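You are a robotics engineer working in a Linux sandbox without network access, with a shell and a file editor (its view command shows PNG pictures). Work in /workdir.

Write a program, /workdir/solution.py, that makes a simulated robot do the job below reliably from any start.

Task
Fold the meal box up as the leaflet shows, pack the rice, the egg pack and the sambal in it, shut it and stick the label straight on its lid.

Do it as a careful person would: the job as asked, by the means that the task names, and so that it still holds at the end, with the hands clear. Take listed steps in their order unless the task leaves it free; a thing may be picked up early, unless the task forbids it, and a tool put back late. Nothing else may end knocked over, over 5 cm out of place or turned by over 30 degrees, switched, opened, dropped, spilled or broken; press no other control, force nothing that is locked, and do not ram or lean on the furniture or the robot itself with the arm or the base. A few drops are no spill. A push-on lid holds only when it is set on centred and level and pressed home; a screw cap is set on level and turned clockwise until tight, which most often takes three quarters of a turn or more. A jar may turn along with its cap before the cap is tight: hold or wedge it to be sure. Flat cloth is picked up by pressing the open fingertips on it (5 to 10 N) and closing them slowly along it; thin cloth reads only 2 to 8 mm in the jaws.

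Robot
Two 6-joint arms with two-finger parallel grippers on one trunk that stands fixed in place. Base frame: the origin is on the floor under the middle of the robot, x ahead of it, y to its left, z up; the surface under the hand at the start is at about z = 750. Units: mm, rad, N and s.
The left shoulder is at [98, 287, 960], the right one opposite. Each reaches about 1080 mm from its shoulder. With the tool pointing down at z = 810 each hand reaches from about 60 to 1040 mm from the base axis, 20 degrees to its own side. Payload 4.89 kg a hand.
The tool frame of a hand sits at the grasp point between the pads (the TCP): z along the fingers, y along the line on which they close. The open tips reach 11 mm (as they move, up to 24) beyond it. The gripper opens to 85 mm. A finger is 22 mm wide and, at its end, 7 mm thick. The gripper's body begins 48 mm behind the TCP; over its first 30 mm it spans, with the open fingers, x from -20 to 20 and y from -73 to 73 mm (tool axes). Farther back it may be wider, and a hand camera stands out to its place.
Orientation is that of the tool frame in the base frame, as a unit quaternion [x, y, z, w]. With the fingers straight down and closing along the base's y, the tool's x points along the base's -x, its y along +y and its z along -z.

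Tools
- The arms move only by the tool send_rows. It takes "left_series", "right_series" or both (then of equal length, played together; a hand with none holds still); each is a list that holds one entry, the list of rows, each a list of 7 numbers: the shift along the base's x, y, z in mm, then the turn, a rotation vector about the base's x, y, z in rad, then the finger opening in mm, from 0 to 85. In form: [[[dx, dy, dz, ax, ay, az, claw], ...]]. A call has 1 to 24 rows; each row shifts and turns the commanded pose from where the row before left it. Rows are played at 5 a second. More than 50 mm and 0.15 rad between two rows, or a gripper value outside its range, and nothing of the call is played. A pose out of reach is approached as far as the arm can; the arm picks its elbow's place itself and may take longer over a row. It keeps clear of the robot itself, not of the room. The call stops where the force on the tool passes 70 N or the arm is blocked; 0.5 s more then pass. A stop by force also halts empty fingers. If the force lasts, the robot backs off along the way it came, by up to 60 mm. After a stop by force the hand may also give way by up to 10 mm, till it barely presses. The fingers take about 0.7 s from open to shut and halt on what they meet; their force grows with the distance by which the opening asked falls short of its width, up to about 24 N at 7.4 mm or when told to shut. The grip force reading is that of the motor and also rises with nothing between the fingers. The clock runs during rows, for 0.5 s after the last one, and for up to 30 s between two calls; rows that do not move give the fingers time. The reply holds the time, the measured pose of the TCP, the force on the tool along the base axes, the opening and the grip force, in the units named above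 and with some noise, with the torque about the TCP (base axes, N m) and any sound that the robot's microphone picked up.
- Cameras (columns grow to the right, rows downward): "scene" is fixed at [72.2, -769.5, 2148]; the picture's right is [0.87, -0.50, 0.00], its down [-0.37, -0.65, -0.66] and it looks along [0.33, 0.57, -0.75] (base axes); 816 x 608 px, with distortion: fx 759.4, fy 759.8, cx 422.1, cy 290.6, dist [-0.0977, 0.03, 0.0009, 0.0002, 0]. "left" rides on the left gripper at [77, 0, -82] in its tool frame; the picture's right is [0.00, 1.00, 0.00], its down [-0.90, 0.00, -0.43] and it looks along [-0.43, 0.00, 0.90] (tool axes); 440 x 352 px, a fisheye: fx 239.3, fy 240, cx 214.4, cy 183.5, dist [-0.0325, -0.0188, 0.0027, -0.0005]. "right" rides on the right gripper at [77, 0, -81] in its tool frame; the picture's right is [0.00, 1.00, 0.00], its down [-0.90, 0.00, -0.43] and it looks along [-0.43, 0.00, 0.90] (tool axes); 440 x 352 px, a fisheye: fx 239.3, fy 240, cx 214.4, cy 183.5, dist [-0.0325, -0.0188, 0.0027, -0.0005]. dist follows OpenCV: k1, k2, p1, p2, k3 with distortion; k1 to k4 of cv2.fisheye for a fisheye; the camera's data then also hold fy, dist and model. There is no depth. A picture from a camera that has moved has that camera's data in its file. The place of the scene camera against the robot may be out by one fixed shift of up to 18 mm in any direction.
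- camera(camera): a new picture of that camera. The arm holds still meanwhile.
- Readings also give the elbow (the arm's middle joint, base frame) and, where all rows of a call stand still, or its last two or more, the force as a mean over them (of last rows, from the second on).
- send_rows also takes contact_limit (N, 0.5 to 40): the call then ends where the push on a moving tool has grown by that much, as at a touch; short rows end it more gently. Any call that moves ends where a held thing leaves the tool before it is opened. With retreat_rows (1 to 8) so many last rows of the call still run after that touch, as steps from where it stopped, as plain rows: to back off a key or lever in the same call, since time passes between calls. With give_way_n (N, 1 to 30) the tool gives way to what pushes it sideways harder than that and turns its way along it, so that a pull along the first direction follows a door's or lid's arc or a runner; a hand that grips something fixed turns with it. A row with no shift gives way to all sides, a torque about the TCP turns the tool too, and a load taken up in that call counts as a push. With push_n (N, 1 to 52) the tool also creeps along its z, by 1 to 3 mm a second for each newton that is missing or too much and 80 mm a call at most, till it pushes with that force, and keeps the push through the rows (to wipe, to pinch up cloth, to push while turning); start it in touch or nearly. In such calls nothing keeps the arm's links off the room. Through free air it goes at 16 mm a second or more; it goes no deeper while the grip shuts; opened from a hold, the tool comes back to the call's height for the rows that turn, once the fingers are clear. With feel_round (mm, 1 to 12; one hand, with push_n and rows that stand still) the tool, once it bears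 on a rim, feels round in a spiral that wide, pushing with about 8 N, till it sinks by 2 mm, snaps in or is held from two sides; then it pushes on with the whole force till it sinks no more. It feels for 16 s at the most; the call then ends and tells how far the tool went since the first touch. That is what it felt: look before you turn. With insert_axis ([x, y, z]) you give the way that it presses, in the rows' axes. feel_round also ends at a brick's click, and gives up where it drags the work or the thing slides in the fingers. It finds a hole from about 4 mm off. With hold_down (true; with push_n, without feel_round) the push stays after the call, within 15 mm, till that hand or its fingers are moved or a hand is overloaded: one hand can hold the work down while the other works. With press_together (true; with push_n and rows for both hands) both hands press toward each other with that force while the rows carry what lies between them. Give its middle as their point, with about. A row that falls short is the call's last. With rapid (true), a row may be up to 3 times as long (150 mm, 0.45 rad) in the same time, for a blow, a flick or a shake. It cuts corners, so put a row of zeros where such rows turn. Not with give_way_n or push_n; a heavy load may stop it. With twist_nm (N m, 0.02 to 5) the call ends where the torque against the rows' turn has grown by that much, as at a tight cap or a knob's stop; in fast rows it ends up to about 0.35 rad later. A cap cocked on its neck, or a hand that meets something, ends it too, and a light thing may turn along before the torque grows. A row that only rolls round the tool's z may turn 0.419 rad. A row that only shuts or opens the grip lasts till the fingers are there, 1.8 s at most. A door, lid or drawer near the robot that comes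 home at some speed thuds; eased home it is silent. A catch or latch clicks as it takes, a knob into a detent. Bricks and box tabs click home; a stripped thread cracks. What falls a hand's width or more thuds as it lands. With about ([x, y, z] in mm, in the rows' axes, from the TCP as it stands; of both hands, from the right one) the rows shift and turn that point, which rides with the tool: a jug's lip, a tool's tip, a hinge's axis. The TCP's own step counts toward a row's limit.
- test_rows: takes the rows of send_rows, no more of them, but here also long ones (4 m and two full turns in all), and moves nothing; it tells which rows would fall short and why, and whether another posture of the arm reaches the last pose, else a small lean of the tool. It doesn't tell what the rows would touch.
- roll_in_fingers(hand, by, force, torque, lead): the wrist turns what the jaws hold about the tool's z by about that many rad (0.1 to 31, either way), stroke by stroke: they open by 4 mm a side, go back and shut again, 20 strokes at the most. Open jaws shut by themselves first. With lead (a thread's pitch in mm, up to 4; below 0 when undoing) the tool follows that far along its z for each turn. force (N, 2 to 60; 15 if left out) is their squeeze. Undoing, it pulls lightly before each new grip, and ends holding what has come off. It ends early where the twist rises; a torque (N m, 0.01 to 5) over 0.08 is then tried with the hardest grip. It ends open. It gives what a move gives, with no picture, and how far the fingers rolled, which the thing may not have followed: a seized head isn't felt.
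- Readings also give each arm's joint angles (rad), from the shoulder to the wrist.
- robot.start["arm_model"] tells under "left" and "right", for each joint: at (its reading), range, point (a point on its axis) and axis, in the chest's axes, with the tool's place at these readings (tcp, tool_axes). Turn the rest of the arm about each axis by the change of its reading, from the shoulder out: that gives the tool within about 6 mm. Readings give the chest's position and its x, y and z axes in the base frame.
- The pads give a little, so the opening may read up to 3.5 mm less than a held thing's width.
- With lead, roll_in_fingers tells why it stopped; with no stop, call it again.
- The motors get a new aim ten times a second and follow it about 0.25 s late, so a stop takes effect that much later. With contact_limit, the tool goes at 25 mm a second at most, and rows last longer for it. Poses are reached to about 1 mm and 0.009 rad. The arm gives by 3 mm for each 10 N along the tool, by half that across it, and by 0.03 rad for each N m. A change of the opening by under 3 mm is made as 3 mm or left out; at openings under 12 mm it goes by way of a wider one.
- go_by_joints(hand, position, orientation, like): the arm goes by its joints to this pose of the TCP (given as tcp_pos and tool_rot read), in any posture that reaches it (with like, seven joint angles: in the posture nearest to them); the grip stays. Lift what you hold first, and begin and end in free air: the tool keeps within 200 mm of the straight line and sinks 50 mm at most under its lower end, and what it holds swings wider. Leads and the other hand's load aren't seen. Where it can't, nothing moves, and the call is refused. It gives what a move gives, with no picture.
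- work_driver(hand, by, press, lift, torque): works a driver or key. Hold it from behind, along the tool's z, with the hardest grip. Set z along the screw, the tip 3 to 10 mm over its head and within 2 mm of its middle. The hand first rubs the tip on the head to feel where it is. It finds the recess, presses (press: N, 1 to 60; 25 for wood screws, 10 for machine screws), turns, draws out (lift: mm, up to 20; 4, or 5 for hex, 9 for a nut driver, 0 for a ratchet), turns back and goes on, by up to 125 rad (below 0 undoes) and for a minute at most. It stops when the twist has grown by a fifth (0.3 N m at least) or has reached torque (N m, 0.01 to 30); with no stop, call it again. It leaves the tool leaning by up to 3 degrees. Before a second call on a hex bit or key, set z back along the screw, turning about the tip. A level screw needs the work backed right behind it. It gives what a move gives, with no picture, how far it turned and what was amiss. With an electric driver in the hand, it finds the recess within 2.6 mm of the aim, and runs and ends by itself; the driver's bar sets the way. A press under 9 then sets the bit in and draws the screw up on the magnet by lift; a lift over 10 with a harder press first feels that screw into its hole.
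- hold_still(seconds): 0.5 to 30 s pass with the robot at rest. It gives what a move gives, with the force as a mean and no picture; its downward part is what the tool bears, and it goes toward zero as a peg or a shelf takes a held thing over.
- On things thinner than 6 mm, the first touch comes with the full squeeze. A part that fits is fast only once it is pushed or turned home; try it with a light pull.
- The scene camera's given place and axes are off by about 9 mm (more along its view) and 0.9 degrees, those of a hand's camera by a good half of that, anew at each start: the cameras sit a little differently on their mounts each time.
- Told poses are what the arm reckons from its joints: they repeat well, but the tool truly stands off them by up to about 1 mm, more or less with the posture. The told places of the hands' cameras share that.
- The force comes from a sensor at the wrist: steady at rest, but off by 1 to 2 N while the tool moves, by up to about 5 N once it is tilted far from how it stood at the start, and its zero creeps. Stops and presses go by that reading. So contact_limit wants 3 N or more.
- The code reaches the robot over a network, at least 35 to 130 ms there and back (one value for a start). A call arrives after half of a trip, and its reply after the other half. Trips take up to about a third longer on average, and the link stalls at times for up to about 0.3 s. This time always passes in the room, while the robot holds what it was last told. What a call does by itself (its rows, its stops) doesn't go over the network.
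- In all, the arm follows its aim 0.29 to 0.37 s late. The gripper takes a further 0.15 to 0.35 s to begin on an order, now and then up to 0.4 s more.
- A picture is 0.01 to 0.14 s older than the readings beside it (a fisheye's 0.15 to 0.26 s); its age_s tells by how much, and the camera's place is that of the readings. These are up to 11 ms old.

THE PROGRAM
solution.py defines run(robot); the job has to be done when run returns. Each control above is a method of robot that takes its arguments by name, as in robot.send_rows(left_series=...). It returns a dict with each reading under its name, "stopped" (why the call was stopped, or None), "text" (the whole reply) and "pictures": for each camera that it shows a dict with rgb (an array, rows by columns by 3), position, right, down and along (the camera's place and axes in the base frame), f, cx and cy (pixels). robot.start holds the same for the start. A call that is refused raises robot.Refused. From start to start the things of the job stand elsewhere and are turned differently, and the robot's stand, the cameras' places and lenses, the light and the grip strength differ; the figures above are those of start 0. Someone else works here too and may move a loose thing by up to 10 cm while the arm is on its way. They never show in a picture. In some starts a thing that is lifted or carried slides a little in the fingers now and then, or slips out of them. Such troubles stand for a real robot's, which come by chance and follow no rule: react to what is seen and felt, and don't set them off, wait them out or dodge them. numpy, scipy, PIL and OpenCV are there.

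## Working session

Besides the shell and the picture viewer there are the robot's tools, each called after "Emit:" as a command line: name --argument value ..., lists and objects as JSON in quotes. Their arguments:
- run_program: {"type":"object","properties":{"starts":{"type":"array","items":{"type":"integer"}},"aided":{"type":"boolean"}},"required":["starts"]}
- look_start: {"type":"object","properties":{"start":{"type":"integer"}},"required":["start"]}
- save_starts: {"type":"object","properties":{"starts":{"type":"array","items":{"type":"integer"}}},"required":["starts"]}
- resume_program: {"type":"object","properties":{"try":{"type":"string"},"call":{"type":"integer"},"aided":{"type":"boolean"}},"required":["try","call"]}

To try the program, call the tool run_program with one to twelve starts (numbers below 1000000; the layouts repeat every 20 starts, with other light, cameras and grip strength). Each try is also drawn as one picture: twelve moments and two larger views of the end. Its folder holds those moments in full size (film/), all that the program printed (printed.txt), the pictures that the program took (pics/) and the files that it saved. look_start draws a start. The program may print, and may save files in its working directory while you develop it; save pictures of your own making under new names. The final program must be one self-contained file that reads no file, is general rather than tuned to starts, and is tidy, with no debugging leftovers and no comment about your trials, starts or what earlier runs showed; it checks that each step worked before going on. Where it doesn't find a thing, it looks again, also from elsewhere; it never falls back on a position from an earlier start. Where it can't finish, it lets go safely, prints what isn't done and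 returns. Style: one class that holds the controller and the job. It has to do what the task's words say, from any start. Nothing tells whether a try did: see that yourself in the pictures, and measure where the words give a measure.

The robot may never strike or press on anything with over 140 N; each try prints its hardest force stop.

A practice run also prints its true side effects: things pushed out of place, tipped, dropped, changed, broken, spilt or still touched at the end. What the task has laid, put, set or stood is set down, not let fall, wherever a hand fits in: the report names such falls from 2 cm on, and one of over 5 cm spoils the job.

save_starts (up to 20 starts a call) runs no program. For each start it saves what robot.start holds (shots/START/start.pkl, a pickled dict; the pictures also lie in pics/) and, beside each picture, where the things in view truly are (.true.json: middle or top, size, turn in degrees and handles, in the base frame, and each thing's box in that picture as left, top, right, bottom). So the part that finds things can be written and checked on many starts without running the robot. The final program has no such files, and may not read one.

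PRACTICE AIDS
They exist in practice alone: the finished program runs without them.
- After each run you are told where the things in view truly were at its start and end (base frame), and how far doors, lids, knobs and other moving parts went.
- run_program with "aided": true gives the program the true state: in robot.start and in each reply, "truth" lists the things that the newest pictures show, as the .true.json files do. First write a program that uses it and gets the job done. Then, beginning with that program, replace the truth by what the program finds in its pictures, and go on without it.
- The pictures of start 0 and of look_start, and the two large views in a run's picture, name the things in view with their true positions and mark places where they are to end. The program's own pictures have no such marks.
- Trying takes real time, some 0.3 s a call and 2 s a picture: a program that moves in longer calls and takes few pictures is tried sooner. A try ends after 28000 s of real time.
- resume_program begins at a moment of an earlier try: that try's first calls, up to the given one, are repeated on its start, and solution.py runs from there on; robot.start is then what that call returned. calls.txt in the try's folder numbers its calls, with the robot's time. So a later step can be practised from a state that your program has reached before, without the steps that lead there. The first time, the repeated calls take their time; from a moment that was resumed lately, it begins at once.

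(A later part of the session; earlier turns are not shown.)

Emit:
run_program --starts '[21,24,25,28,32,34,35,37,43,42,47,58]' --aided true

```text
start 21: the program ran to its end; ended at 755 s after 494 calls; force stops 0; side effects: none; picture: runs/063_start21/film.png
truly, at the start (base frame, mm): meal box middle [425.0, -19.0, 751.0], turned -104.0 degrees; rice middle [581.0, 323.0, 768.0], turned -95.0 degrees; meal box inside top [429.0, -20.0, 753.0], turned -104.0 degrees; egg pack middle [666.0, 315.0, 768.0], turned -95.0 degrees; sambal middle [745.0, 307.0, 767.0], turned -95.0 degrees; label middle [609.0, -349.0, 825.0], turned -59.0 degrees; meal box lid middle [612.0, -65.0, 751.0], turned to -0.0 degrees (shut 90.0, open 0.0); meal box right lid wing middle [585.0, -176.0, 751.0], turned to 0.0 degrees (shut 90.0, open 0.0); meal box back wall middle [519.0, -42.0, 751.0], turned to -0.0 degrees (shut 90.0, open 0.0); meal board middle [671.0, 314.0, 765.0], turned -95.0 degrees; meal box tuck flap middle [701.0, -86.0, 751.0], turned to -0.0 degrees (shut 90.0, open 0.0); meal box right back ear middle [489.0, -161.0, 751.0], turned to 0.0 degrees (shut 90.0, open 0.0); meal box left lid wing middle [639.0, 46.0, 751.0], turned to 0.0 degrees (shut 90.0, open 0.0); meal box left back ear middle [547.0, 77.0, 751.0], turned to 0.0 degrees (shut 90.0, open 0.0); label feeder middle [641.0, -330.0, 787.0], turned -59.0 degrees; meal box right outer wall middle [393.0, -151.0, 751.0], turned to -0.0 degrees (shut 90.0, open 0.0)
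truly, at the end (base frame, mm): label middle [516.0, -61.0, 824.0], turned -99.0 degrees; meal box left wall top middle [536.0, 52.0, 824.0], turned to 90.5 degrees (shut 90.0, open 0.0); meal box right wall top middle [502.0, -136.0, 824.0], turned to 92.6 degrees (shut 90.0, open 0.0); meal box left outer wall middle [536.0, 55.0, 788.0], turned to 89.6 degrees (shut 90.0, open 0.0); meal box right outer wall middle [501.0, -139.0, 788.0], turned to 89.6 degrees (shut 90.0, open 0.0); meal box left lid wing middle [536.0, 44.0, 795.0], turned to 89.2 degrees (shut 90.0, open 0.0); meal box right lid wing middle [505.0, -128.0, 795.0], turned to 89.2 degrees (shut 90.0, open 0.0); meal box left inner wall middle [535.0, 48.0, 788.0], turned to 88.9 degrees (shut 90.0, open 0.0); meal box right inner wall middle [503.0, -132.0, 788.0], turned to 86.8 degrees (shut 90.0, open 0.0); label feeder middle [640.0, -330.0, 787.0], turned -59.0 degrees; meal board middle [671.0, 314.0, 765.0], turned -95.0 degrees; meal box lid middle [519.0, -42.0, 822.0], turned to 91.5 degrees (shut 90.0, open 0.0); meal box front wall middle [459.0, -31.0, 788.0], turned to 89.4 degrees (shut 90.0, open 0.0); meal box tuck flap middle [462.0, -32.0, 787.0], turned to 88.1 degrees (shut 90.0, open 0.0)
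truly, parts that move: meal box lid turns from 90 (shut) to 0 (open) degrees: -0 at the start, -3.4 to 91.5 on the way, 91.5 at the end; meal box right lid wing turns from 90 (shut) to 0 (open) degrees: 0 at the start, 0 to 150.1 on the way, 89.2 at the end; meal box back wall turns from 90 (shut) to 0 (open) degrees: -0 at the start, -0 to 152.6 on the way, 90.8 at the end; meal box tuck flap turns from 90 (shut) to 0 (open) degrees: -0 at the start, -0.4 to 120.7 on the way, 88.1 at the end; meal box right back ear turns from 90 (shut) to 0 (open) degrees: 0 at the start, -43.2 to 150.8 on the way, 89.6 at the end; meal box left lid wing turns from 90 (shut) to 0 (open) degrees: 0 at the start, 0 to 152.3 on the way, 89.2 at the end; meal box left back ear turns from 90 (shut) to 0 (open) degrees: 0 at the start, -43.2 to 149.4 on the way, 89.6 at the end; meal box right outer wall turns from 90 (shut) to 0 (open) degrees: -0 at the start, -0 to 90.3 on the way, 89.6 at the end
The label lies 1 mm and 1.0 degrees from its place.
The box is packed, shut and labelled.
last: end real 1705

start 24: the program ran to its end; ended at 774 s after 509 calls; force stops 0; side effects: none; picture: runs/063_start24/film.png
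truly, at the start (base frame, mm): meal box middle [539.0, 93.0, 751.0], turned -85.0 degrees; rice middle [567.0, 423.0, 768.0], turned -104.0 degrees; meal box inside top [543.0, 94.0, 753.0], turned -85.0 degrees; egg pack middle [650.0, 401.0, 768.0], turned -104.0 degrees; sambal middle [727.0, 381.0, 767.0], turned -104.0 degrees; label middle [629.0, -336.0, 825.0], turned -57.0 degrees; meal box right outer wall middle [550.0, -41.0, 751.0], turned to -0.0 degrees (shut 90.0, open 0.0); meal box right wall top middle [553.0, -81.0, 751.0], turned to 0.0 degrees (shut 90.0, open 0.0); meal box right back ear middle [644.0, -21.0, 751.0], turned to 0.0 degrees (shut 90.0, open 0.0); meal box right inner wall middle [556.0, -120.0, 751.0], turned to 0.0 degrees (shut 90.0, open 0.0); meal box right front ear middle [454.0, -36.0, 751.0], turned to -0.0 degrees (shut 90.0, open 0.0); meal board middle [654.0, 400.0, 765.0], turned -104.0 degrees; meal box back wall middle [636.0, 101.0, 751.0], turned to -0.0 degrees (shut 90.0, open 0.0); meal box front wall middle [443.0, 86.0, 751.0], turned to 0.0 degrees (shut 90.0, open 0.0); meal box right lid wing middle [740.0, -5.0, 751.0], turned to 0.0 degrees (shut 90.0, open 0.0); meal box lid middle [731.0, 109.0, 751.0], turned to -0.0 degrees (shut 90.0, open 0.0)
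truly, at the end (base frame, mm): label middle [547.0, 33.0, 824.0], turned -89.0 degrees; meal box right wall top middle [546.0, -42.0, 824.0], turned to 93.0 degrees (shut 90.0, open 0.0); meal box left wall top middle [546.0, 149.0, 824.0], turned to 92.1 degrees (shut 90.0, open 0.0); meal box right outer wall middle [546.0, -45.0, 788.0], turned to 89.6 degrees (shut 90.0, open 0.0); meal box left outer wall middle [546.0, 152.0, 788.0], turned to 89.6 degrees (shut 90.0, open 0.0); meal box right lid wing middle [547.0, -34.0, 795.0], turned to 89.2 degrees (shut 90.0, open 0.0); meal box left lid wing middle [548.0, 141.0, 795.0], turned to 89.2 degrees (shut 90.0, open 0.0); meal box right inner wall middle [546.0, -38.0, 788.0], turned to 86.4 degrees (shut 90.0, open 0.0); meal box left inner wall middle [546.0, 145.0, 788.0], turned to 87.3 degrees (shut 90.0, open 0.0); label feeder middle [660.0, -316.0, 787.0], turned -57.0 degrees; meal board middle [654.0, 400.0, 765.0], turned -104.0 degrees; meal box lid middle [547.0, 53.0, 822.0], turned to 91.5 degrees (shut 90.0, open 0.0); meal box front wall middle [485.0, 54.0, 788.0], turned to 89.4 degrees (shut 90.0, open 0.0); meal box tuck flap middle [488.0, 54.0, 787.0], turned to 88.1 degrees (shut 90.0, open 0.0); meal box back wall middle [606.0, 53.0, 788.0], turned to 90.8 degrees (shut 90.0, open 0.0)
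truly, parts that move: meal box right outer wall turns from 90 (shut) to 0 (open) degrees: -0 at the start, -0.3 to 90.3 on the way, 89.6 at the end; meal box right wall top turns from 90 (shut) to 0 (open) degrees: 0 at the start, -0.3 to 94.4 on the way, 93 at the end; meal box right back ear turns from 90 (shut) to 0 (open) degrees: 0 at the start, -41.4 to 149.3 on the way, 89.6 at the end; meal box right inner wall turns from 90 (shut) to 0 (open) degrees: 0 at the start, 0 to 136.6 on the way, 86.4 at the end; meal box right front ear turns from 90 (shut) to 0 (open) degrees: -0 at the start, -11.1 to 151.5 on the way, 89.5 at the end; meal box back wall turns from 90 (shut) to 0 (open) degrees: -0 at the start, -0 to 152.1 on the way, 90.8 at the end; meal box front wall turns from 90 (shut) to 0 (open) degrees: 0 at the start, 0 to 149 on the way, 89.4 at the end; meal box right lid wing turns from 90 (shut) to 0 (open) degrees: 0 at the start, 0 to 150.1 on the way, 89.2 at the end
The label lies 1 mm and 1.3 degrees from its place.
The box is packed, shut and labelled.
last: end real 1744

start 25: the program ran to its end; ended at 621 s after 401 calls; force stops 0; side effects: none; picture: runs/063_start25/film.png
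truly, at the start (base frame, mm): meal box middle [585.0, 34.0, 751.0], turned -77.0 degrees; rice middle [791.0, 365.0, 768.0], turned 69.0 degrees; meal box inside top [589.0, 35.0, 753.0], turned -77.0 degrees; egg pack middle [712.0, 396.0, 768.0], turned 69.0 degrees; sambal middle [637.0, 425.0, 767.0], turned 69.0 degrees; label middle [692.0, -321.0, 825.0], turned -104.0 degrees; meal box right front ear middle [521.0, -107.0, 751.0], turned to -0.0 degrees (shut 90.0, open 0.0); meal box right outer wall middle [617.0, -97.0, 751.0], turned to -0.0 degrees (shut 90.0, open 0.0); meal box front wall middle [491.0, 11.0, 751.0], turned to 0.0 degrees (shut 90.0, open 0.0); meal box right wall top middle [626.0, -136.0, 751.0], turned to 0.0 degrees (shut 90.0, open 0.0); meal box right inner wall middle [635.0, -174.0, 751.0], turned to 0.0 degrees (shut 90.0, open 0.0); meal box right back ear middle [707.0, -62.0, 751.0], turned to 0.0 degrees (shut 90.0, open 0.0); meal box back wall middle [680.0, 57.0, 751.0], turned to -0.0 degrees (shut 90.0, open 0.0); meal box left inner wall middle [535.0, 242.0, 751.0], turned to 0.0 degrees (shut 90.0, open 0.0); meal board middle [707.0, 398.0, 765.0], turned 69.0 degrees; meal box left wall top middle [544.0, 204.0, 751.0], turned to 0.0 degrees (shut 90.0, open 0.0)
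truly, at the end (base frame, mm): meal box middle [589.0, 52.0, 751.0], turned -87.0 degrees; rice middle [605.0, 104.0, 763.0], turned 3.0 degrees; meal box inside top [593.0, 52.0, 753.0], turned -87.0 degrees; egg pack middle [614.0, -1.0, 763.0], turned 3.0 degrees; sambal middle [529.0, 172.0, 759.0], turned -129.0 degrees; label middle [692.0, -321.0, 825.0], turned -104.0 degrees; meal box right lid wing middle [651.0, -60.0, 883.0], turned to -0.0 degrees (shut 90.0, open 0.0); meal box left lid wing middle [639.0, 169.0, 883.0], turned to 0.8 degrees (shut 90.0, open 0.0); meal box left wall top middle [584.0, 147.0, 824.0], turned to 92.8 degrees (shut 90.0, open 0.0); meal box right wall top middle [594.0, -44.0, 824.0], turned to 93.2 degrees (shut 90.0, open 0.0); meal box right outer wall middle [594.0, -47.0, 788.0], turned to 89.6 degrees (shut 90.0, open 0.0); meal box left outer wall middle [584.0, 150.0, 788.0], turned to 89.6 degrees (shut 90.0, open 0.0); meal box tuck flap middle [637.0, 54.0, 975.0], turned to -0.5 degrees (shut 90.0, open 0.0); meal box right inner wall middle [594.0, -40.0, 788.0], turned to 86.2 degrees (shut 90.0, open 0.0); meal box left inner wall middle [584.0, 143.0, 788.0], turned to 86.6 degrees (shut 90.0, open 0.0); meal box lid middle [645.0, 54.0, 883.0], turned to 6.0 degrees (shut 90.0, open 0.0)
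truly, parts that move: meal box right front ear turns from 90 (shut) to 0 (open) degrees: -0 at the start, -25.6 to 151.4 on the way, 89.5 at the end; meal box right outer wall turns from 90 (shut) to 0 (open) degrees: -0 at the start, -0.3 to 90.3 on the way, 89.6 at the end; meal box front wall turns from 90 (shut) to 0 (open) degrees: 0 at the start, 0 to 147.5 on the way, 89.3 at the end; meal box right wall top turns from 90 (shut) to 0 (open) degrees: 0 at the start, -0.3 to 93.7 on the way, 93.2 at the end; meal box right inner wall turns from 90 (shut) to 0 (open) degrees: 0 at the start, 0 to 137.6 on the way, 86.2 at the end; meal box right back ear turns from 90 (shut) to 0 (open) degrees: 0 at the start, -37.5 to 151.6 on the way, 89.5 at the end; meal box back wall turns from 90 (shut) to 0 (open) degrees: -0 at the start, -0 to 151 on the way, 89.3 at the end; meal box left inner wall turns from 90 (shut) to 0 (open) degrees: 0 at the start, 0 to 135.8 on the way, 86.6 at the end
Trouble (pack the sambal): the sambal is not held well
Trouble (pack the sambal): the sambal is not to be seen
Trouble (pack the sambal): the sambal is not to be seen
Trouble (pack the sambal): the sambal is not to be seen
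Not done: pack the sambal; fold the left wing; fold the right wing; fold the tuck flap; shut the lid; stick the label on.
last: end real 1325

start 28: the program ran to its end; ended at 759 s after 501 calls; force stops 0; side effects: none; picture: runs/063_start28/film.png
truly, at the start (base frame, mm): meal box middle [515.0, 74.0, 751.0], turned -90.0 degrees; rice middle [590.0, 389.0, 768.0], turned -111.0 degrees; meal box inside top [519.0, 74.0, 753.0], turned -90.0 degrees; egg pack middle [669.0, 359.0, 768.0], turned -111.0 degrees; sambal middle [744.0, 330.0, 767.0], turned -111.0 degrees; label middle [596.0, -317.0, 825.0], turned -68.0 degrees; meal box right outer wall middle [514.0, -61.0, 751.0], turned to -0.0 degrees (shut 90.0, open 0.0); meal box right back ear middle [610.0, -49.0, 751.0], turned to 0.0 degrees (shut 90.0, open 0.0); meal box right wall top middle [514.0, -101.0, 751.0], turned to 0.0 degrees (shut 90.0, open 0.0); meal box right inner wall middle [513.0, -140.0, 751.0], turned to 0.0 degrees (shut 90.0, open 0.0); meal box back wall middle [612.0, 73.0, 751.0], turned to -0.0 degrees (shut 90.0, open 0.0); meal box right front ear middle [418.0, -48.0, 751.0], turned to -0.0 degrees (shut 90.0, open 0.0); meal box right lid wing middle [706.0, -41.0, 751.0], turned to 0.0 degrees (shut 90.0, open 0.0); meal box front wall middle [418.0, 75.0, 751.0], turned to 0.0 degrees (shut 90.0, open 0.0); meal box lid middle [707.0, 73.0, 751.0], turned to -0.0 degrees (shut 90.0, open 0.0); meal board middle [674.0, 357.0, 765.0], turned -111.0 degrees
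truly, at the end (base frame, mm): label middle [520.0, 0.0, 824.0], turned -93.0 degrees; meal box right wall top middle [513.0, -74.0, 824.0], turned to 93.3 degrees (shut 90.0, open 0.0); meal box left wall top middle [526.0, 116.0, 824.0], turned to 92.4 degrees (shut 90.0, open 0.0); meal box right outer wall middle [512.0, -78.0, 788.0], turned to 89.6 degrees (shut 90.0, open 0.0); meal box right lid wing middle [515.0, -67.0, 795.0], turned to 89.2 degrees (shut 90.0, open 0.0); meal box left outer wall middle [526.0, 119.0, 788.0], turned to 89.6 degrees (shut 90.0, open 0.0); meal box left lid wing middle [527.0, 108.0, 795.0], turned to 89.2 degrees (shut 90.0, open 0.0); meal box right inner wall middle [513.0, -70.0, 788.0], turned to 86.1 degrees (shut 90.0, open 0.0); meal box left inner wall middle [526.0, 112.0, 788.0], turned to 87.0 degrees (shut 90.0, open 0.0); label feeder middle [630.0, -303.0, 787.0], turned -68.0 degrees; meal box lid middle [520.0, 21.0, 822.0], turned to 91.5 degrees (shut 90.0, open 0.0); meal board middle [674.0, 357.0, 765.0], turned -111.0 degrees; meal box front wall middle [459.0, 25.0, 788.0], turned to 89.4 degrees (shut 90.0, open 0.0); meal box back wall middle [579.0, 17.0, 788.0], turned to 90.8 degrees (shut 90.0, open 0.0)
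truly, parts that move: meal box right outer wall turns from 90 (shut) to 0 (open) degrees: -0 at the start, -0.2 to 90.4 on the way, 89.6 at the end; meal box right back ear turns from 90 (shut) to 0 (open) degrees: 0 at the start, -45 to 149.8 on the way, 89.6 at the end; meal box right wall top turns from 90 (shut) to 0 (open) degrees: 0 at the start, -0.6 to 94.7 on the way, 93.3 at the end; meal box right inner wall turns from 90 (shut) to 0 (open) degrees: 0 at the start, 0 to 137.4 on the way, 86.1 at the end; meal box back wall turns from 90 (shut) to 0 (open) degrees: -0 at the start, -0 to 153.1 on the way, 90.8 at the end; meal box right front ear turns from 90 (shut) to 0 (open) degrees: -0 at the start, -9.4 to 151 on the way, 89.5 at the end; meal box right lid wing turns from 90 (shut) to 0 (open) degrees: 0 at the start, 0 to 150 on the way, 89.2 at the end; meal box front wall turns from 90 (shut) to 0 (open) degrees: 0 at the start, 0 to 147.8 on the way, 89.4 at the end
The label lies 2 mm and 0.6 degrees from its place.
The box is packed, shut and labelled.
last: end real 1804

start 32: the program ran to its end; ended at 754 s after 491 calls; force stops 0; side effects: none; picture: runs/063_start32/film.png
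truly, at the start (base frame, mm): meal box middle [535.0, 25.0, 751.0], turned -100.0 degrees; rice middle [653.0, 402.0, 768.0], turned 75.0 degrees; meal box inside top [539.0, 24.0, 753.0], turned -100.0 degrees; egg pack middle [571.0, 424.0, 768.0], turned 75.0 degrees; sambal middle [494.0, 445.0, 767.0], turned 75.0 degrees; label middle [678.0, -277.0, 825.0], turned -104.0 degrees; meal board middle [566.0, 426.0, 765.0], turned 75.0 degrees; meal box left inner wall middle [571.0, 236.0, 751.0], turned to 0.0 degrees (shut 90.0, open 0.0); meal box right outer wall middle [513.0, -108.0, 751.0], turned to -0.0 degrees (shut 90.0, open 0.0); meal box right back ear middle [609.0, -112.0, 751.0], turned to 0.0 degrees (shut 90.0, open 0.0); meal box right wall top middle [506.0, -148.0, 751.0], turned to 0.0 degrees (shut 90.0, open 0.0); meal box left wall top middle [564.0, 197.0, 751.0], turned to 0.0 degrees (shut 90.0, open 0.0); meal box right inner wall middle [500.0, -186.0, 751.0], turned to 0.0 degrees (shut 90.0, open 0.0); meal box right front ear middle [421.0, -80.0, 751.0], turned to -0.0 degrees (shut 90.0, open 0.0); meal box back wall middle [631.0, 9.0, 751.0], turned to -0.0 degrees (shut 90.0, open 0.0); meal box left outer wall middle [558.0, 158.0, 751.0], turned to -0.0 degrees (shut 90.0, open 0.0)
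truly, at the end (base frame, mm): label middle [546.0, 25.0, 824.0], turned -88.0 degrees; meal box right wall top middle [545.0, -53.0, 824.0], turned to 92.9 degrees (shut 90.0, open 0.0); meal box left wall top middle [543.0, 137.0, 824.0], turned to 92.5 degrees (shut 90.0, open 0.0); meal box right outer wall middle [545.0, -56.0, 788.0], turned to 89.6 degrees (shut 90.0, open 0.0); meal box left outer wall middle [543.0, 141.0, 788.0], turned to 89.6 degrees (shut 90.0, open 0.0); meal box right lid wing middle [547.0, -45.0, 795.0], turned to 89.2 degrees (shut 90.0, open 0.0); meal box left lid wing middle [545.0, 129.0, 795.0], turned to 89.2 degrees (shut 90.0, open 0.0); meal box right inner wall middle [545.0, -49.0, 788.0], turned to 86.5 degrees (shut 90.0, open 0.0); meal box left inner wall middle [543.0, 133.0, 788.0], turned to 87.0 degrees (shut 90.0, open 0.0); meal board middle [566.0, 426.0, 765.0], turned 75.0 degrees; label feeder middle [714.0, -286.0, 787.0], turned -104.0 degrees; meal box lid middle [545.0, 42.0, 822.0], turned to 91.5 degrees (shut 90.0, open 0.0); meal box front wall middle [483.0, 41.0, 788.0], turned to 89.4 degrees (shut 90.0, open 0.0)
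truly, parts that move: meal box left inner wall turns from 90 (shut) to 0 (open) degrees: 0 at the start, 0 to 136.2 on the way, 87 at the end; meal box right outer wall turns from 90 (shut) to 0 (open) degrees: -0 at the start, -0 to 90.4 on the way, 89.6 at the end; meal box right back ear turns from 90 (shut) to 0 (open) degrees: 0 at the start, -39.1 to 149.7 on the way, 89.5 at the end; meal box right wall top turns from 90 (shut) to 0 (open) degrees: 0 at the start, -0.5 to 94 on the way, 92.9 at the end; meal box left wall top turns from 90 (shut) to 0 (open) degrees: 0 at the start, -0.5 to 94.4 on the way, 92.5 at the end; meal box right inner wall turns from 90 (shut) to 0 (open) degrees: 0 at the start, 0 to 136.1 on the way, 86.5 at the end; meal box right front ear turns from 90 (shut) to 0 (open) degrees: -0 at the start, -10.9 to 149.8 on the way, 89.5 at the end; meal box back wall turns from 90 (shut) to 0 (open) degrees: -0 at the start, -0 to 151.5 on the way, 90.8 at the end
The label lies 4 mm and 1.1 degrees from its place.
The box is packed, shut and labelled.
last: end real 1689

start 34: the program ran to its end; ended at 796 s after 514 calls; force stops 0; side effects: none; picture: runs/063_start34/film.png
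truly, at the start (base frame, mm): meal box middle [546.0, -25.0, 751.0], turned -63.0 degrees; rice middle [682.0, 287.0, 768.0], turned -7.0 degrees; meal box inside top [549.0, -23.0, 753.0], turned -63.0 degrees; egg pack middle [692.0, 371.0, 768.0], turned -7.0 degrees; sambal middle [702.0, 450.0, 767.0], turned -7.0 degrees; label middle [680.0, -339.0, 825.0], turned -69.0 degrees; meal box right outer wall middle [607.0, -145.0, 751.0], turned to -0.0 degrees (shut 90.0, open 0.0); meal box right front ear middle [516.0, -177.0, 751.0], turned to -0.0 degrees (shut 90.0, open 0.0); meal box front wall middle [460.0, -69.0, 751.0], turned to 0.0 degrees (shut 90.0, open 0.0); meal box right wall top middle [625.0, -181.0, 751.0], turned to 0.0 degrees (shut 90.0, open 0.0); meal board middle [693.0, 376.0, 765.0], turned -7.0 degrees; meal box right back ear middle [686.0, -91.0, 751.0], turned to 0.0 degrees (shut 90.0, open 0.0); meal box right inner wall middle [643.0, -216.0, 751.0], turned to 0.0 degrees (shut 90.0, open 0.0); meal box back wall middle [632.0, 19.0, 751.0], turned to -0.0 degrees (shut 90.0, open 0.0); meal box left front ear middle [405.0, 41.0, 751.0], turned to -0.0 degrees (shut 90.0, open 0.0); meal box left outer wall middle [485.0, 96.0, 751.0], turned to -0.0 degrees (shut 90.0, open 0.0)
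truly, at the end (base frame, mm): label middle [524.0, -61.0, 824.0], turned -87.0 degrees; meal box left wall top middle [519.0, 54.0, 824.0], turned to 92.3 degrees (shut 90.0, open 0.0); meal box right wall top middle [527.0, -137.0, 824.0], turned to 93.1 degrees (shut 90.0, open 0.0); meal box left outer wall middle [519.0, 57.0, 788.0], turned to 89.6 degrees (shut 90.0, open 0.0); meal box right outer wall middle [527.0, -140.0, 788.0], turned to 89.6 degrees (shut 90.0, open 0.0); meal box left lid wing middle [521.0, 46.0, 795.0], turned to 89.2 degrees (shut 90.0, open 0.0); meal box right lid wing middle [528.0, -129.0, 795.0], turned to 89.2 degrees (shut 90.0, open 0.0); meal box left inner wall middle [519.0, 50.0, 788.0], turned to 87.1 degrees (shut 90.0, open 0.0); meal box right inner wall middle [527.0, -133.0, 788.0], turned to 86.3 degrees (shut 90.0, open 0.0); label feeder middle [714.0, -326.0, 787.0], turned -69.0 degrees; meal box lid middle [523.0, -41.0, 822.0], turned to 91.5 degrees (shut 90.0, open 0.0); meal box front wall middle [462.0, -44.0, 788.0], turned to 89.4 degrees (shut 90.0, open 0.0); meal board middle [693.0, 376.0, 765.0], turned -7.0 degrees
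truly, parts that move: meal box right outer wall turns from 90 (shut) to 0 (open) degrees: -0 at the start, -0.3 to 90.4 on the way, 89.6 at the end; meal box right front ear turns from 90 (shut) to 0 (open) degrees: -0 at the start, -26.4 to 153.1 on the way, 89.5 at the end; meal box front wall turns from 90 (shut) to 0 (open) degrees: 0 at the start, 0 to 147.8 on the way, 89.4 at the end; meal box right wall top turns from 90 (shut) to 0 (open) degrees: 0 at the start, -0.6 to 94.5 on the way, 93.1 at the end; meal box right back ear turns from 90 (shut) to 0 (open) degrees: 0 at the start, -41.7 to 148.3 on the way, 89.6 at the end; meal box right inner wall turns from 90 (shut) to 0 (open) degrees: 0 at the start, 0 to 136.8 on the way, 86.3 at the end; meal box back wall turns from 90 (shut) to 0 (open) degrees: -0 at the start, -0 to 152.1 on the way, 90.8 at the end; meal box left front ear turns from 90 (shut) to 0 (open) degrees: -0 at the start, -26.4 to 151.2 on the way, 89.5 at the end
The label lies 1 mm and 0.5 degrees from its place.
The box is packed, shut and labelled.
last: end real 1816

start 35: the program ran to its end; ended at 293 s after 189 calls; force stops 0; side effects: none; picture: runs/063_start35/film.png
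truly, at the start (base frame, mm): meal box middle [546.0, 10.0, 751.0], turned -82.0 degrees; rice middle [755.0, 400.0, 768.0], turned 80.0 degrees; meal box inside top [550.0, 10.0, 753.0], turned -82.0 degrees; egg pack middle [671.0, 415.0, 768.0], turned 80.0 degrees; sambal middle [593.0, 429.0, 767.0], turned 80.0 degrees; label middle [631.0, -329.0, 825.0], turned -74.0 degrees; meal board middle [666.0, 416.0, 765.0], turned 80.0 degrees; meal box right back ear middle [657.0, -98.0, 751.0], turned to 0.0 degrees (shut 90.0, open 0.0); meal box right outer wall middle [564.0, -124.0, 751.0], turned to -0.0 degrees (shut 90.0, open 0.0); meal box right wall top middle [570.0, -164.0, 751.0], turned to 0.0 degrees (shut 90.0, open 0.0); meal box right inner wall middle [575.0, -202.0, 751.0], turned to 0.0 degrees (shut 90.0, open 0.0); label feeder middle [667.0, -319.0, 787.0], turned -74.0 degrees; meal box right lid wing middle [752.0, -77.0, 751.0], turned to 0.0 degrees (shut 90.0, open 0.0); meal box back wall middle [642.0, 23.0, 751.0], turned to -0.0 degrees (shut 90.0, open 0.0); meal box right front ear middle [468.0, -124.0, 751.0], turned to -0.0 degrees (shut 90.0, open 0.0); meal box left inner wall middle [517.0, 222.0, 751.0], turned to 0.0 degrees (shut 90.0, open 0.0)
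truly, at the end (base frame, mm): meal box middle [576.0, 46.0, 751.0], turned -81.0 degrees; rice middle [755.0, 400.0, 768.0], turned 80.0 degrees; meal box inside top [580.0, 47.0, 753.0], turned -81.0 degrees; egg pack middle [671.0, 415.0, 768.0], turned 80.0 degrees; sambal middle [593.0, 429.0, 767.0], turned 80.0 degrees; label middle [631.0, -329.0, 825.0], turned -74.0 degrees; meal box left lid wing middle [635.0, 172.0, 882.0], turned to 0.9 degrees (shut 90.0, open 0.0); meal box right lid wing middle [672.0, -54.0, 882.0], turned to -0.0 degrees (shut 90.0, open 0.0); meal box left inner wall middle [542.0, 258.0, 751.0], turned to 0.2 degrees (shut 90.0, open 0.0); meal box right inner wall middle [611.0, -165.0, 752.0], turned to 0.2 degrees (shut 90.0, open 0.0); meal box left wall top middle [549.0, 219.0, 752.0], turned to -0.2 degrees (shut 90.0, open 0.0); label feeder middle [667.0, -319.0, 787.0], turned -74.0 degrees; meal box right wall top middle [604.0, -126.0, 752.0], turned to -0.2 degrees (shut 90.0, open 0.0); meal box left back ear middle [629.0, 178.0, 785.0], turned to -15.7 degrees (shut 90.0, open 0.0); meal box right back ear middle [668.0, -62.0, 785.0], turned to -15.7 degrees (shut 90.0, open 0.0); meal box tuck flap middle [663.0, 60.0, 973.0], turned to 0.2 degrees (shut 90.0, open 0.0)
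truly, parts that move: meal box right back ear turns from 90 (shut) to 0 (open) degrees: 0 at the start, -40 to 0 on the way, -15.7 at the end; meal box right outer wall turns from 90 (shut) to 0 (open) degrees: -0 at the start, -0.3 to 0.5 on the way, 0.5 at the end; meal box right wall top turns from 90 (shut) to 0 (open) degrees: 0 at the start, -0.3 to 0 on the way, -0.2 at the end; meal box right inner wall turns from 90 (shut) to 0 (open) degrees: 0 at the start, 0 to 0.3 on the way, 0.2 at the end; meal box right lid wing turns from 90 (shut) to 0 (open) degrees: 0 at the start, 0 to 0 on the way, -0 at the end; meal box back wall turns from 90 (shut) to 0 (open) degrees: -0 at the start, -0 to 151.7 on the way, 81.2 at the end; meal box right front ear turns from 90 (shut) to 0 (open) degrees: -0 at the start, -0 to 0.2 on the way, 0.2 at the end; meal box left inner wall turns from 90 (shut) to 0 (open) degrees: 0 at the start, -0.1 to 0.2 on the way, 0.2 at the end
Trouble (fold the front wall): the front stands at 30 degrees
Trouble (fold the front wall): the front stands at 30 degrees
Trouble (fold the front wall): the front stands at 28 degrees
Trouble (fold the front wall): the front stands at 30 degrees
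Not done: fold the front wall; fold the right ears; fold the left ears; stand the walls upright; lock the left wall; lock the right wall; pack the rice; pack the egg pack; pack the sambal; fold the left wing; fold the right wing; fold the tuck flap; shut the lid; stick the label on.
last: end real 732

start 37: the program ran to its end; ended at 760 s after 493 calls; force stops 0; side effects: none; picture: runs/063_start37/film.png
truly, at the start (base frame, mm): meal box middle [429.0, 26.0, 751.0], turned -85.0 degrees; rice middle [709.0, 490.0, 768.0], turned 129.0 degrees; meal box inside top [433.0, 26.0, 753.0], turned -85.0 degrees; egg pack middle [643.0, 437.0, 768.0], turned 129.0 degrees; sambal middle [580.0, 387.0, 767.0], turned 129.0 degrees; label middle [613.0, -328.0, 825.0], turned -105.0 degrees; meal box right back ear middle [536.0, -87.0, 751.0], turned to 0.0 degrees (shut 90.0, open 0.0); meal box right lid wing middle [631.0, -70.0, 751.0], turned to 0.0 degrees (shut 90.0, open 0.0); meal box right outer wall middle [442.0, -109.0, 751.0], turned to -0.0 degrees (shut 90.0, open 0.0); meal box right wall top middle [445.0, -148.0, 751.0], turned to 0.0 degrees (shut 90.0, open 0.0); meal box back wall middle [526.0, 35.0, 751.0], turned to -0.0 degrees (shut 90.0, open 0.0); meal box right inner wall middle [449.0, -187.0, 751.0], turned to 0.0 degrees (shut 90.0, open 0.0); meal box lid middle [621.0, 44.0, 751.0], turned to -0.0 degrees (shut 90.0, open 0.0); meal box right front ear middle [345.0, -105.0, 751.0], turned to -0.0 degrees (shut 90.0, open 0.0); meal box tuck flap middle [712.0, 52.0, 751.0], turned to -0.0 degrees (shut 90.0, open 0.0); meal board middle [639.0, 434.0, 765.0], turned 129.0 degrees
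truly, at the end (base frame, mm): label middle [515.0, -9.0, 824.0], turned -94.0 degrees; meal box right wall top middle [507.0, -84.0, 824.0], turned to 92.9 degrees (shut 90.0, open 0.0); meal box left wall top middle [522.0, 105.0, 824.0], turned to 91.5 degrees (shut 90.0, open 0.0); meal box right outer wall middle [507.0, -88.0, 788.0], turned to 89.6 degrees (shut 90.0, open 0.0); meal box left outer wall middle [522.0, 109.0, 788.0], turned to 89.6 degrees (shut 90.0, open 0.0); meal box left lid wing middle [523.0, 97.0, 795.0], turned to 89.2 degrees (shut 90.0, open 0.0); meal box right inner wall middle [507.0, -81.0, 788.0], turned to 86.5 degrees (shut 90.0, open 0.0); meal box left inner wall middle [522.0, 102.0, 788.0], turned to 87.9 degrees (shut 90.0, open 0.0); label feeder middle [649.0, -338.0, 787.0], turned -105.0 degrees; meal box lid middle [515.0, 10.0, 822.0], turned to 91.5 degrees (shut 90.0, open 0.0); meal board middle [639.0, 434.0, 765.0], turned 129.0 degrees; meal box front wall middle [454.0, 15.0, 788.0], turned to 89.4 degrees (shut 90.0, open 0.0); meal box tuck flap middle [457.0, 15.0, 787.0], turned to 88.1 degrees (shut 90.0, open 0.0); meal box back wall middle [574.0, 6.0, 788.0], turned to 90.8 degrees (shut 90.0, open 0.0)
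truly, parts that move: meal box right back ear turns from 90 (shut) to 0 (open) degrees: 0 at the start, -46.6 to 151.9 on the way, 89.6 at the end; meal box right lid wing turns from 90 (shut) to 0 (open) degrees: 0 at the start, 0 to 150.5 on the way, 89.2 at the end; meal box right outer wall turns from 90 (shut) to 0 (open) degrees: -0 at the start, -0.1 to 90.3 on the way, 89.6 at the end; meal box right wall top turns from 90 (shut) to 0 (open) degrees: 0 at the start, -0.3 to 94.3 on the way, 92.9 at the end; meal box back wall turns from 90 (shut) to 0 (open) degrees: -0 at the start, -0 to 153.4 on the way, 90.8 at the end; meal box right inner wall turns from 90 (shut) to 0 (open) degrees: 0 at the start, 0 to 136.8 on the way, 86.5 at the end; meal box lid turns from 90 (shut) to 0 (open) degrees: -0 at the start, -2.3 to 91.5 on the way, 91.5 at the end; meal box right front ear turns from 90 (shut) to 0 (open) degrees: -0 at the start, -28 to 152.9 on the way, 89.5 at the end
The label lies 2 mm and 0.1 degrees from its place.
The box is packed, shut and labelled.
last: end real 1690

start 43: the program ran to its end; ended at 535 s after 398 calls; force stops 4, the hardest at 82 N; side effects: none; picture: runs/063_start43/film.png
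truly, at the start (base frame, mm): meal box middle [642.0, 77.0, 751.0], turned -119.0 degrees; rice middle [561.0, 445.0, 768.0], turned -101.0 degrees; meal box inside top [646.0, 75.0, 753.0], turned -119.0 degrees; egg pack middle [645.0, 429.0, 768.0], turned -101.0 degrees; sambal middle [723.0, 414.0, 767.0], turned -101.0 degrees; label middle [739.0, -235.0, 825.0], turned -75.0 degrees; meal box right wall top middle [558.0, -76.0, 751.0], turned to 0.0 degrees (shut 90.0, open 0.0); meal box right outer wall middle [577.0, -41.0, 751.0], turned to -0.0 degrees (shut 90.0, open 0.0); meal box right inner wall middle [539.0, -111.0, 751.0], turned to 0.0 degrees (shut 90.0, open 0.0); meal board middle [650.0, 428.0, 765.0], turned -101.0 degrees; meal box right front ear middle [500.0, 16.0, 751.0], turned to -0.0 degrees (shut 90.0, open 0.0); meal box right back ear middle [667.0, -76.0, 751.0], turned to 0.0 degrees (shut 90.0, open 0.0); meal box left front ear middle [618.0, 230.0, 751.0], turned to -0.0 degrees (shut 90.0, open 0.0); meal box front wall middle [558.0, 124.0, 751.0], turned to 0.0 degrees (shut 90.0, open 0.0); meal box back wall middle [727.0, 30.0, 751.0], turned to -0.0 degrees (shut 90.0, open 0.0); meal box right lid wing middle [756.0, -116.0, 751.0], turned to 0.0 degrees (shut 90.0, open 0.0)
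truly, at the end (base frame, mm): meal box middle [607.0, 72.0, 751.0], turned -98.0 degrees; rice middle [561.0, 445.0, 768.0], turned -101.0 degrees; meal box inside top [611.0, 72.0, 753.0], turned -98.0 degrees; egg pack middle [645.0, 429.0, 768.0], turned -101.0 degrees; sambal middle [723.0, 414.0, 767.0], turned -101.0 degrees; label middle [739.0, -235.0, 825.0], turned -75.0 degrees; meal box right lid wing middle [653.0, -49.0, 875.0], turned to 6.2 degrees (shut 90.0, open 0.0); meal box left lid wing middle [686.0, 177.0, 876.0], turned to 0.5 degrees (shut 90.0, open 0.0); meal box left inner wall middle [635.0, 284.0, 752.0], turned to 0.1 degrees (shut 90.0, open 0.0); meal box right inner wall middle [578.0, -140.0, 752.0], turned to -0.0 degrees (shut 90.0, open 0.0); meal box left front ear middle [555.0, 202.0, 786.0], turned to -9.3 degrees (shut 90.0, open 0.0); meal box right front ear middle [522.0, -39.0, 786.0], turned to -9.3 degrees (shut 90.0, open 0.0); meal box tuck flap middle [640.0, 68.0, 962.0], turned to 1.3 degrees (shut 90.0, open 0.0); meal box left wall top middle [630.0, 245.0, 752.0], turned to -0.1 degrees (shut 90.0, open 0.0); meal box right wall top middle [583.0, -101.0, 752.0], turned to 0.0 degrees (shut 90.0, open 0.0); meal box left back ear middle [699.0, 182.0, 783.0], turned to -10.2 degrees (shut 90.0, open 0.0)
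truly, parts that move: meal box right wall top turns from 90 (shut) to 0 (open) degrees: 0 at the start, 0 to 0 on the way, 0 at the end; meal box right outer wall turns from 90 (shut) to 0 (open) degrees: -0 at the start, -0 to -0 on the way, 0 at the end; meal box right inner wall turns from 90 (shut) to 0 (open) degrees: 0 at the start, 0 to 0 on the way, -0 at the end; meal box right front ear turns from 90 (shut) to 0 (open) degrees: -0 at the start, -9.3 to -0 on the way, -9.3 at the end; meal box right back ear turns from 90 (shut) to 0 (open) degrees: 0 at the start, -36.7 to 0 on the way, -10.3 at the end; meal box left front ear turns from 90 (shut) to 0 (open) degrees: -0 at the start, -26.6 to 0.6 on the way, -9.3 at the end; meal box front wall turns from 90 (shut) to 0 (open) degrees: 0 at the start, 0 to 147.9 on the way, 83.7 at the end; meal box back wall turns from 90 (shut) to 0 (open) degrees: -0 at the start, -0 to 150.9 on the way, 70.5 at the end
Trouble (lift the back wall): the back stands at 2 degrees
Trouble (fold the right ears): stopped in row 4 (right hand): the force on the tool passed its limit at 70 N (the readings are from after the stop); the commanded pose is now the measured one
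Trouble (fold the right ears): the right back ear stands at -25 degrees, the right front ear stands at -12 degrees
Trouble (fold the right ears): stopped in row 4 (right hand): the force on the tool passed its limit at 70 N (the readings are from after the stop); the commanded pose is now the measured one
Trouble (fold the right ears): the right back ear stands at -25 degrees, the right front ear stands at -12 degrees
Trouble (fold the right ears): stopped in row 4 (right hand): the force on the tool passed its limit at 70 N (the readings are from after the stop); the commanded pose is now the measured one
Trouble (fold the right ears): the right back ear stands at -25 degrees, the right front ear stands at -12 degrees
Trouble (fold the right ears): stopped in row 4 (right hand): the force on the tool passed its limit at 82 N (the readings are from after the stop); the commanded pose is now the measured one
Trouble (fold the right ears): the right back ear stands at -25 degrees, the right front ear stands at -12 degrees
Not done: fold the right ears; fold the left ears; stand the walls upright; lock the left wall; lock the right wall; pack the rice; pack the egg pack; pack the sambal; fold the left wing; fold the right wing; fold the tuck flap; shut the lid; stick the label on.
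last: end real 1189

start 42: the program ran to its end; ended at 748 s after 483 calls; force stops 0; side effects: none; picture: runs/063_start42/film.png
truly, at the start (base frame, mm): meal box middle [476.0, -20.0, 751.0], turned -101.0 degrees; rice middle [637.0, 351.0, 768.0], turned -102.0 degrees; meal box inside top [480.0, -20.0, 753.0], turned -101.0 degrees; egg pack middle [720.0, 334.0, 768.0], turned -102.0 degrees; sambal middle [799.0, 318.0, 767.0], turned -102.0 degrees; label middle [625.0, -317.0, 825.0], turned -110.0 degrees; label feeder middle [660.0, -329.0, 787.0], turned -110.0 degrees; meal box right lid wing middle [642.0, -169.0, 751.0], turned to 0.0 degrees (shut 90.0, open 0.0); meal box right back ear middle [546.0, -158.0, 751.0], turned to 0.0 degrees (shut 90.0, open 0.0); meal board middle [725.0, 333.0, 765.0], turned -102.0 degrees; meal box lid middle [665.0, -57.0, 751.0], turned to -0.0 degrees (shut 90.0, open 0.0); meal box tuck flap middle [754.0, -75.0, 751.0], turned to -0.0 degrees (shut 90.0, open 0.0); meal box back wall middle [571.0, -39.0, 751.0], turned to -0.0 degrees (shut 90.0, open 0.0); meal box right outer wall middle [450.0, -152.0, 751.0], turned to -0.0 degrees (shut 90.0, open 0.0); meal box right wall top middle [442.0, -191.0, 751.0], turned to 0.0 degrees (shut 90.0, open 0.0); meal box right inner wall middle [434.0, -230.0, 751.0], turned to 0.0 degrees (shut 90.0, open 0.0)
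truly, at the end (base frame, mm): label middle [523.0, -2.0, 824.0], turned -88.0 degrees; meal box left wall top middle [523.0, 113.0, 824.0], turned to 92.5 degrees (shut 90.0, open 0.0); meal box right wall top middle [522.0, -78.0, 824.0], turned to 92.0 degrees (shut 90.0, open 0.0); meal box left outer wall middle [523.0, 116.0, 788.0], turned to 89.6 degrees (shut 90.0, open 0.0); meal box right outer wall middle [522.0, -81.0, 788.0], turned to 89.6 degrees (shut 90.0, open 0.0); meal box left lid wing middle [525.0, 105.0, 795.0], turned to 89.2 degrees (shut 90.0, open 0.0); meal box right inner wall middle [522.0, -74.0, 788.0], turned to 87.4 degrees (shut 90.0, open 0.0); label feeder middle [660.0, -329.0, 787.0], turned -110.0 degrees; meal box lid middle [523.0, 18.0, 822.0], turned to 91.5 degrees (shut 90.0, open 0.0); meal box front wall middle [462.0, 18.0, 788.0], turned to 89.4 degrees (shut 90.0, open 0.0); meal box tuck flap middle [465.0, 18.0, 787.0], turned to 88.1 degrees (shut 90.0, open 0.0); meal box back wall middle [583.0, 17.0, 788.0], turned to 90.8 degrees (shut 90.0, open 0.0); meal board middle [725.0, 333.0, 765.0], turned -102.0 degrees
truly, parts that move: meal box right lid wing turns from 90 (shut) to 0 (open) degrees: 0 at the start, 0 to 149.2 on the way, 89.2 at the end; meal box right back ear turns from 90 (shut) to 0 (open) degrees: 0 at the start, -42.7 to 148.4 on the way, 89.6 at the end; meal box lid turns from 90 (shut) to 0 (open) degrees: -0 at the start, -2.4 to 91.5 on the way, 91.5 at the end; meal box tuck flap turns from 90 (shut) to 0 (open) degrees: -0 at the start, -0.6 to 117.6 on the way, 88.1 at the end; meal box back wall turns from 90 (shut) to 0 (open) degrees: -0 at the start, -0 to 152.4 on the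 way, 90.8 at the end; meal box right outer wall turns from 90 (shut) to 0 (open) degrees: -0 at the start, -0.1 to 90.3 on the way, 89.6 at the end; meal box right wall top turns from 90 (shut) to 0 (open) degrees: 0 at the start, -0.5 to 93.2 on the way, 92 at the end; meal box right inner wall turns from 90 (shut) to 0 (open) degrees: 0 at the start, 0 to 135.7 on the way, 87.4 at the end
The label lies 3 mm and 1.9 degrees from its place.
The box is packed, shut and labelled.
last: end real 1782

start 47: the program ran to its end; ended at 762 s after 505 calls; force stops 0; side effects: none; picture: runs/063_start47/film.png
truly, at the start (base frame, mm): meal box middle [376.0, -76.0, 751.0], turned -86.0 degrees; rice middle [647.0, 336.0, 768.0], turned 163.0 degrees; meal box inside top [380.0, -76.0, 753.0], turned -86.0 degrees; egg pack middle [622.0, 255.0, 768.0], turned 163.0 degrees; sambal middle [598.0, 179.0, 767.0], turned 163.0 degrees; label middle [530.0, -462.0, 825.0], turned -79.0 degrees; meal board middle [620.0, 250.0, 765.0], turned 163.0 degrees; meal box left lid wing middle [561.0, 51.0, 751.0], turned to 0.0 degrees (shut 90.0, open 0.0); label feeder middle [567.0, -455.0, 787.0], turned -79.0 degrees; meal box right lid wing middle [576.0, -177.0, 751.0], turned to 0.0 degrees (shut 90.0, open 0.0); meal box left back ear middle [464.0, 52.0, 751.0], turned to 0.0 degrees (shut 90.0, open 0.0); meal box right back ear middle [480.0, -191.0, 751.0], turned to 0.0 degrees (shut 90.0, open 0.0); meal box leaflet middle [882.0, -105.0, 883.0], turned -88.0 degrees; meal box left inner wall middle [362.0, 138.0, 751.0], turned to 0.0 degrees (shut 90.0, open 0.0); meal box lid middle [568.0, -63.0, 751.0], turned to -0.0 degrees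 (shut 90.0, open 0.0); meal box tuck flap middle [660.0, -57.0, 751.0], turned to -0.0 degrees (shut 90.0, open 0.0)
truly, at the end (base frame, mm): label middle [514.0, -70.0, 824.0], turned -99.0 degrees; meal box right wall top middle [500.0, -146.0, 824.0], turned to 92.8 degrees (shut 90.0, open 0.0); meal box left wall top middle [533.0, 41.0, 824.0], turned to 92.9 degrees (shut 90.0, open 0.0); meal box right outer wall middle [500.0, -149.0, 788.0], turned to 89.6 degrees (shut 90.0, open 0.0); meal box left outer wall middle [533.0, 45.0, 788.0], turned to 89.6 degrees (shut 90.0, open 0.0); meal box left lid wing middle [533.0, 33.0, 795.0], turned to 89.2 degrees (shut 90.0, open 0.0); meal board middle [620.0, 250.0, 765.0], turned 163.0 degrees; meal box right inner wall middle [501.0, -142.0, 788.0], turned to 86.6 degrees (shut 90.0, open 0.0); meal box left inner wall middle [532.0, 38.0, 788.0], turned to 86.6 degrees (shut 90.0, open 0.0); label feeder middle [567.0, -455.0, 787.0], turned -79.0 degrees; meal box lid middle [517.0, -52.0, 822.0], turned to 91.5 degrees (shut 90.0, open 0.0); meal box front wall middle [457.0, -42.0, 788.0], turned to 89.4 degrees (shut 90.0, open 0.0)
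truly, parts that move: meal box left lid wing turns from 90 (shut) to 0 (open) degrees: 0 at the start, 0 to 151.3 on the way, 89.2 at the end; meal box right lid wing turns from 90 (shut) to 0 (open) degrees: 0 at the start, 0 to 150.6 on the way, 89.2 at the end; meal box left back ear turns from 90 (shut) to 0 (open) degrees: 0 at the start, -45.3 to 150.7 on the way, 89.6 at the end; meal box right back ear turns from 90 (shut) to 0 (open) degrees: 0 at the start, -45.3 to 150.5 on the way, 89.6 at the end; meal box left inner wall turns from 90 (shut) to 0 (open) degrees: 0 at the start, 0 to 136.5 on the way, 86.6 at the end; meal box lid turns from 90 (shut) to 0 (open) degrees: -0 at the start, -1.8 to 91.5 on the way, 91.5 at the end; meal box tuck flap turns from 90 (shut) to 0 (open) degrees: -0 at the start, -4.2 to 118.7 on the way, 88.1 at the end; meal box right inner wall turns from 90 (shut) to 0 (open) degrees: 0 at the start, -0.1 to 137.2 on the way, 86.6 at the end
The label lies 3 mm and 0.9 degrees from its place.
The box is packed, shut and labelled.
last: end real 1745

start 58: the program ran to its end; ended at 802 s after 530 calls; force stops 0; side effects: none; picture: runs/063_start58/film.png
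truly, at the start (base frame, mm): meal box middle [601.0, -41.0, 751.0], turned -89.0 degrees; rice middle [749.0, 355.0, 768.0], turned 111.0 degrees; meal box inside top [605.0, -41.0, 753.0], turned -89.0 degrees; egg pack middle [670.0, 325.0, 768.0], turned 111.0 degrees; sambal middle [595.0, 296.0, 767.0], turned 111.0 degrees; label middle [636.0, -407.0, 825.0], turned -90.0 degrees; meal box right front ear middle [508.0, -166.0, 751.0], turned to -0.0 degrees (shut 90.0, open 0.0); meal box right outer wall middle [604.0, -176.0, 751.0], turned to -0.0 degrees (shut 90.0, open 0.0); meal box right wall top middle [605.0, -216.0, 751.0], turned to 0.0 degrees (shut 90.0, open 0.0); meal board middle [665.0, 323.0, 765.0], turned 111.0 degrees; meal box right inner wall middle [606.0, -256.0, 751.0], turned to 0.0 degrees (shut 90.0, open 0.0); meal box front wall middle [504.0, -44.0, 751.0], turned to 0.0 degrees (shut 90.0, open 0.0); meal box right back ear middle [699.0, -161.0, 751.0], turned to 0.0 degrees (shut 90.0, open 0.0); meal box left inner wall middle [596.0, 173.0, 751.0], turned to 0.0 degrees (shut 90.0, open 0.0); label feeder middle [673.0, -407.0, 787.0], turned -90.0 degrees; meal box left wall top middle [597.0, 133.0, 751.0], turned to 0.0 degrees (shut 90.0, open 0.0)
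truly, at the end (base frame, mm): meal box middle [599.0, -72.0, 751.0], turned -100.0 degrees; label middle [596.0, -89.0, 824.0], turned -99.0 degrees; meal box left wall top middle [615.0, 22.0, 825.0], turned to 88.6 degrees (shut 90.0, open 0.0); meal box right wall top middle [583.0, -166.0, 824.0], turned to 91.5 degrees (shut 90.0, open 0.0); meal box left outer wall middle [616.0, 25.0, 788.0], turned to 89.6 degrees (shut 90.0, open 0.0); meal box left lid wing middle [616.0, 14.0, 795.0], turned to 89.2 degrees (shut 90.0, open 0.0); meal box right outer wall middle [582.0, -169.0, 788.0], turned to 89.6 degrees (shut 90.0, open 0.0); meal box left inner wall middle [615.0, 18.0, 789.0], turned to 90.9 degrees (shut 90.0, open 0.0); meal box right inner wall middle [584.0, -162.0, 788.0], turned to 88.0 degrees (shut 90.0, open 0.0); label feeder middle [673.0, -407.0, 787.0], turned -90.0 degrees; meal board middle [665.0, 323.0, 765.0], turned 111.0 degrees; meal box lid middle [600.0, -72.0, 822.0], turned to 91.5 degrees (shut 90.0, open 0.0); meal box front wall middle [539.0, -61.0, 788.0], turned to 89.4 degrees (shut 90.0, open 0.0); meal box tuck flap middle [542.0, -62.0, 787.0], turned to 88.1 degrees (shut 90.0, open 0.0); meal box back wall middle [658.0, -82.0, 788.0], turned to 90.8 degrees (shut 90.0, open 0.0)
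truly, parts that move: meal box right front ear turns from 90 (shut) to 0 (open) degrees: -0 at the start, -9.5 to 155.5 on the way, 89.5 at the end; meal box right outer wall turns from 90 (shut) to 0 (open) degrees: -0 at the start, -0.1 to 90.3 on the way, 89.6 at the end; meal box right wall top turns from 90 (shut) to 0 (open) degrees: 0 at the start, -0.5 to 92.1 on the way, 91.5 at the end; meal box right inner wall turns from 90 (shut) to 0 (open) degrees: 0 at the start, 0 to 135.6 on the way, 88 at the end; meal box front wall turns from 90 (shut) to 0 (open) degrees: 0 at the start, 0 to 147.9 on the way, 89.4 at the end; meal box right back ear turns from 90 (shut) to 0 (open) degrees: 0 at the start, -39.6 to 148.8 on the way, 89.6 at the end; meal box left inner wall turns from 90 (shut) to 0 (open) degrees: 0 at the start, 0 to 136 on the way, 90.9 at the end; meal box left wall top turns from 90 (shut) to 0 (open) degrees: 0 at the start, -0.6 to 90.4 on the way, 88.6 at the end
The label lies 4 mm and 0.6 degrees from its place.
The box is packed, shut and labelled.
last: end real 1804
```

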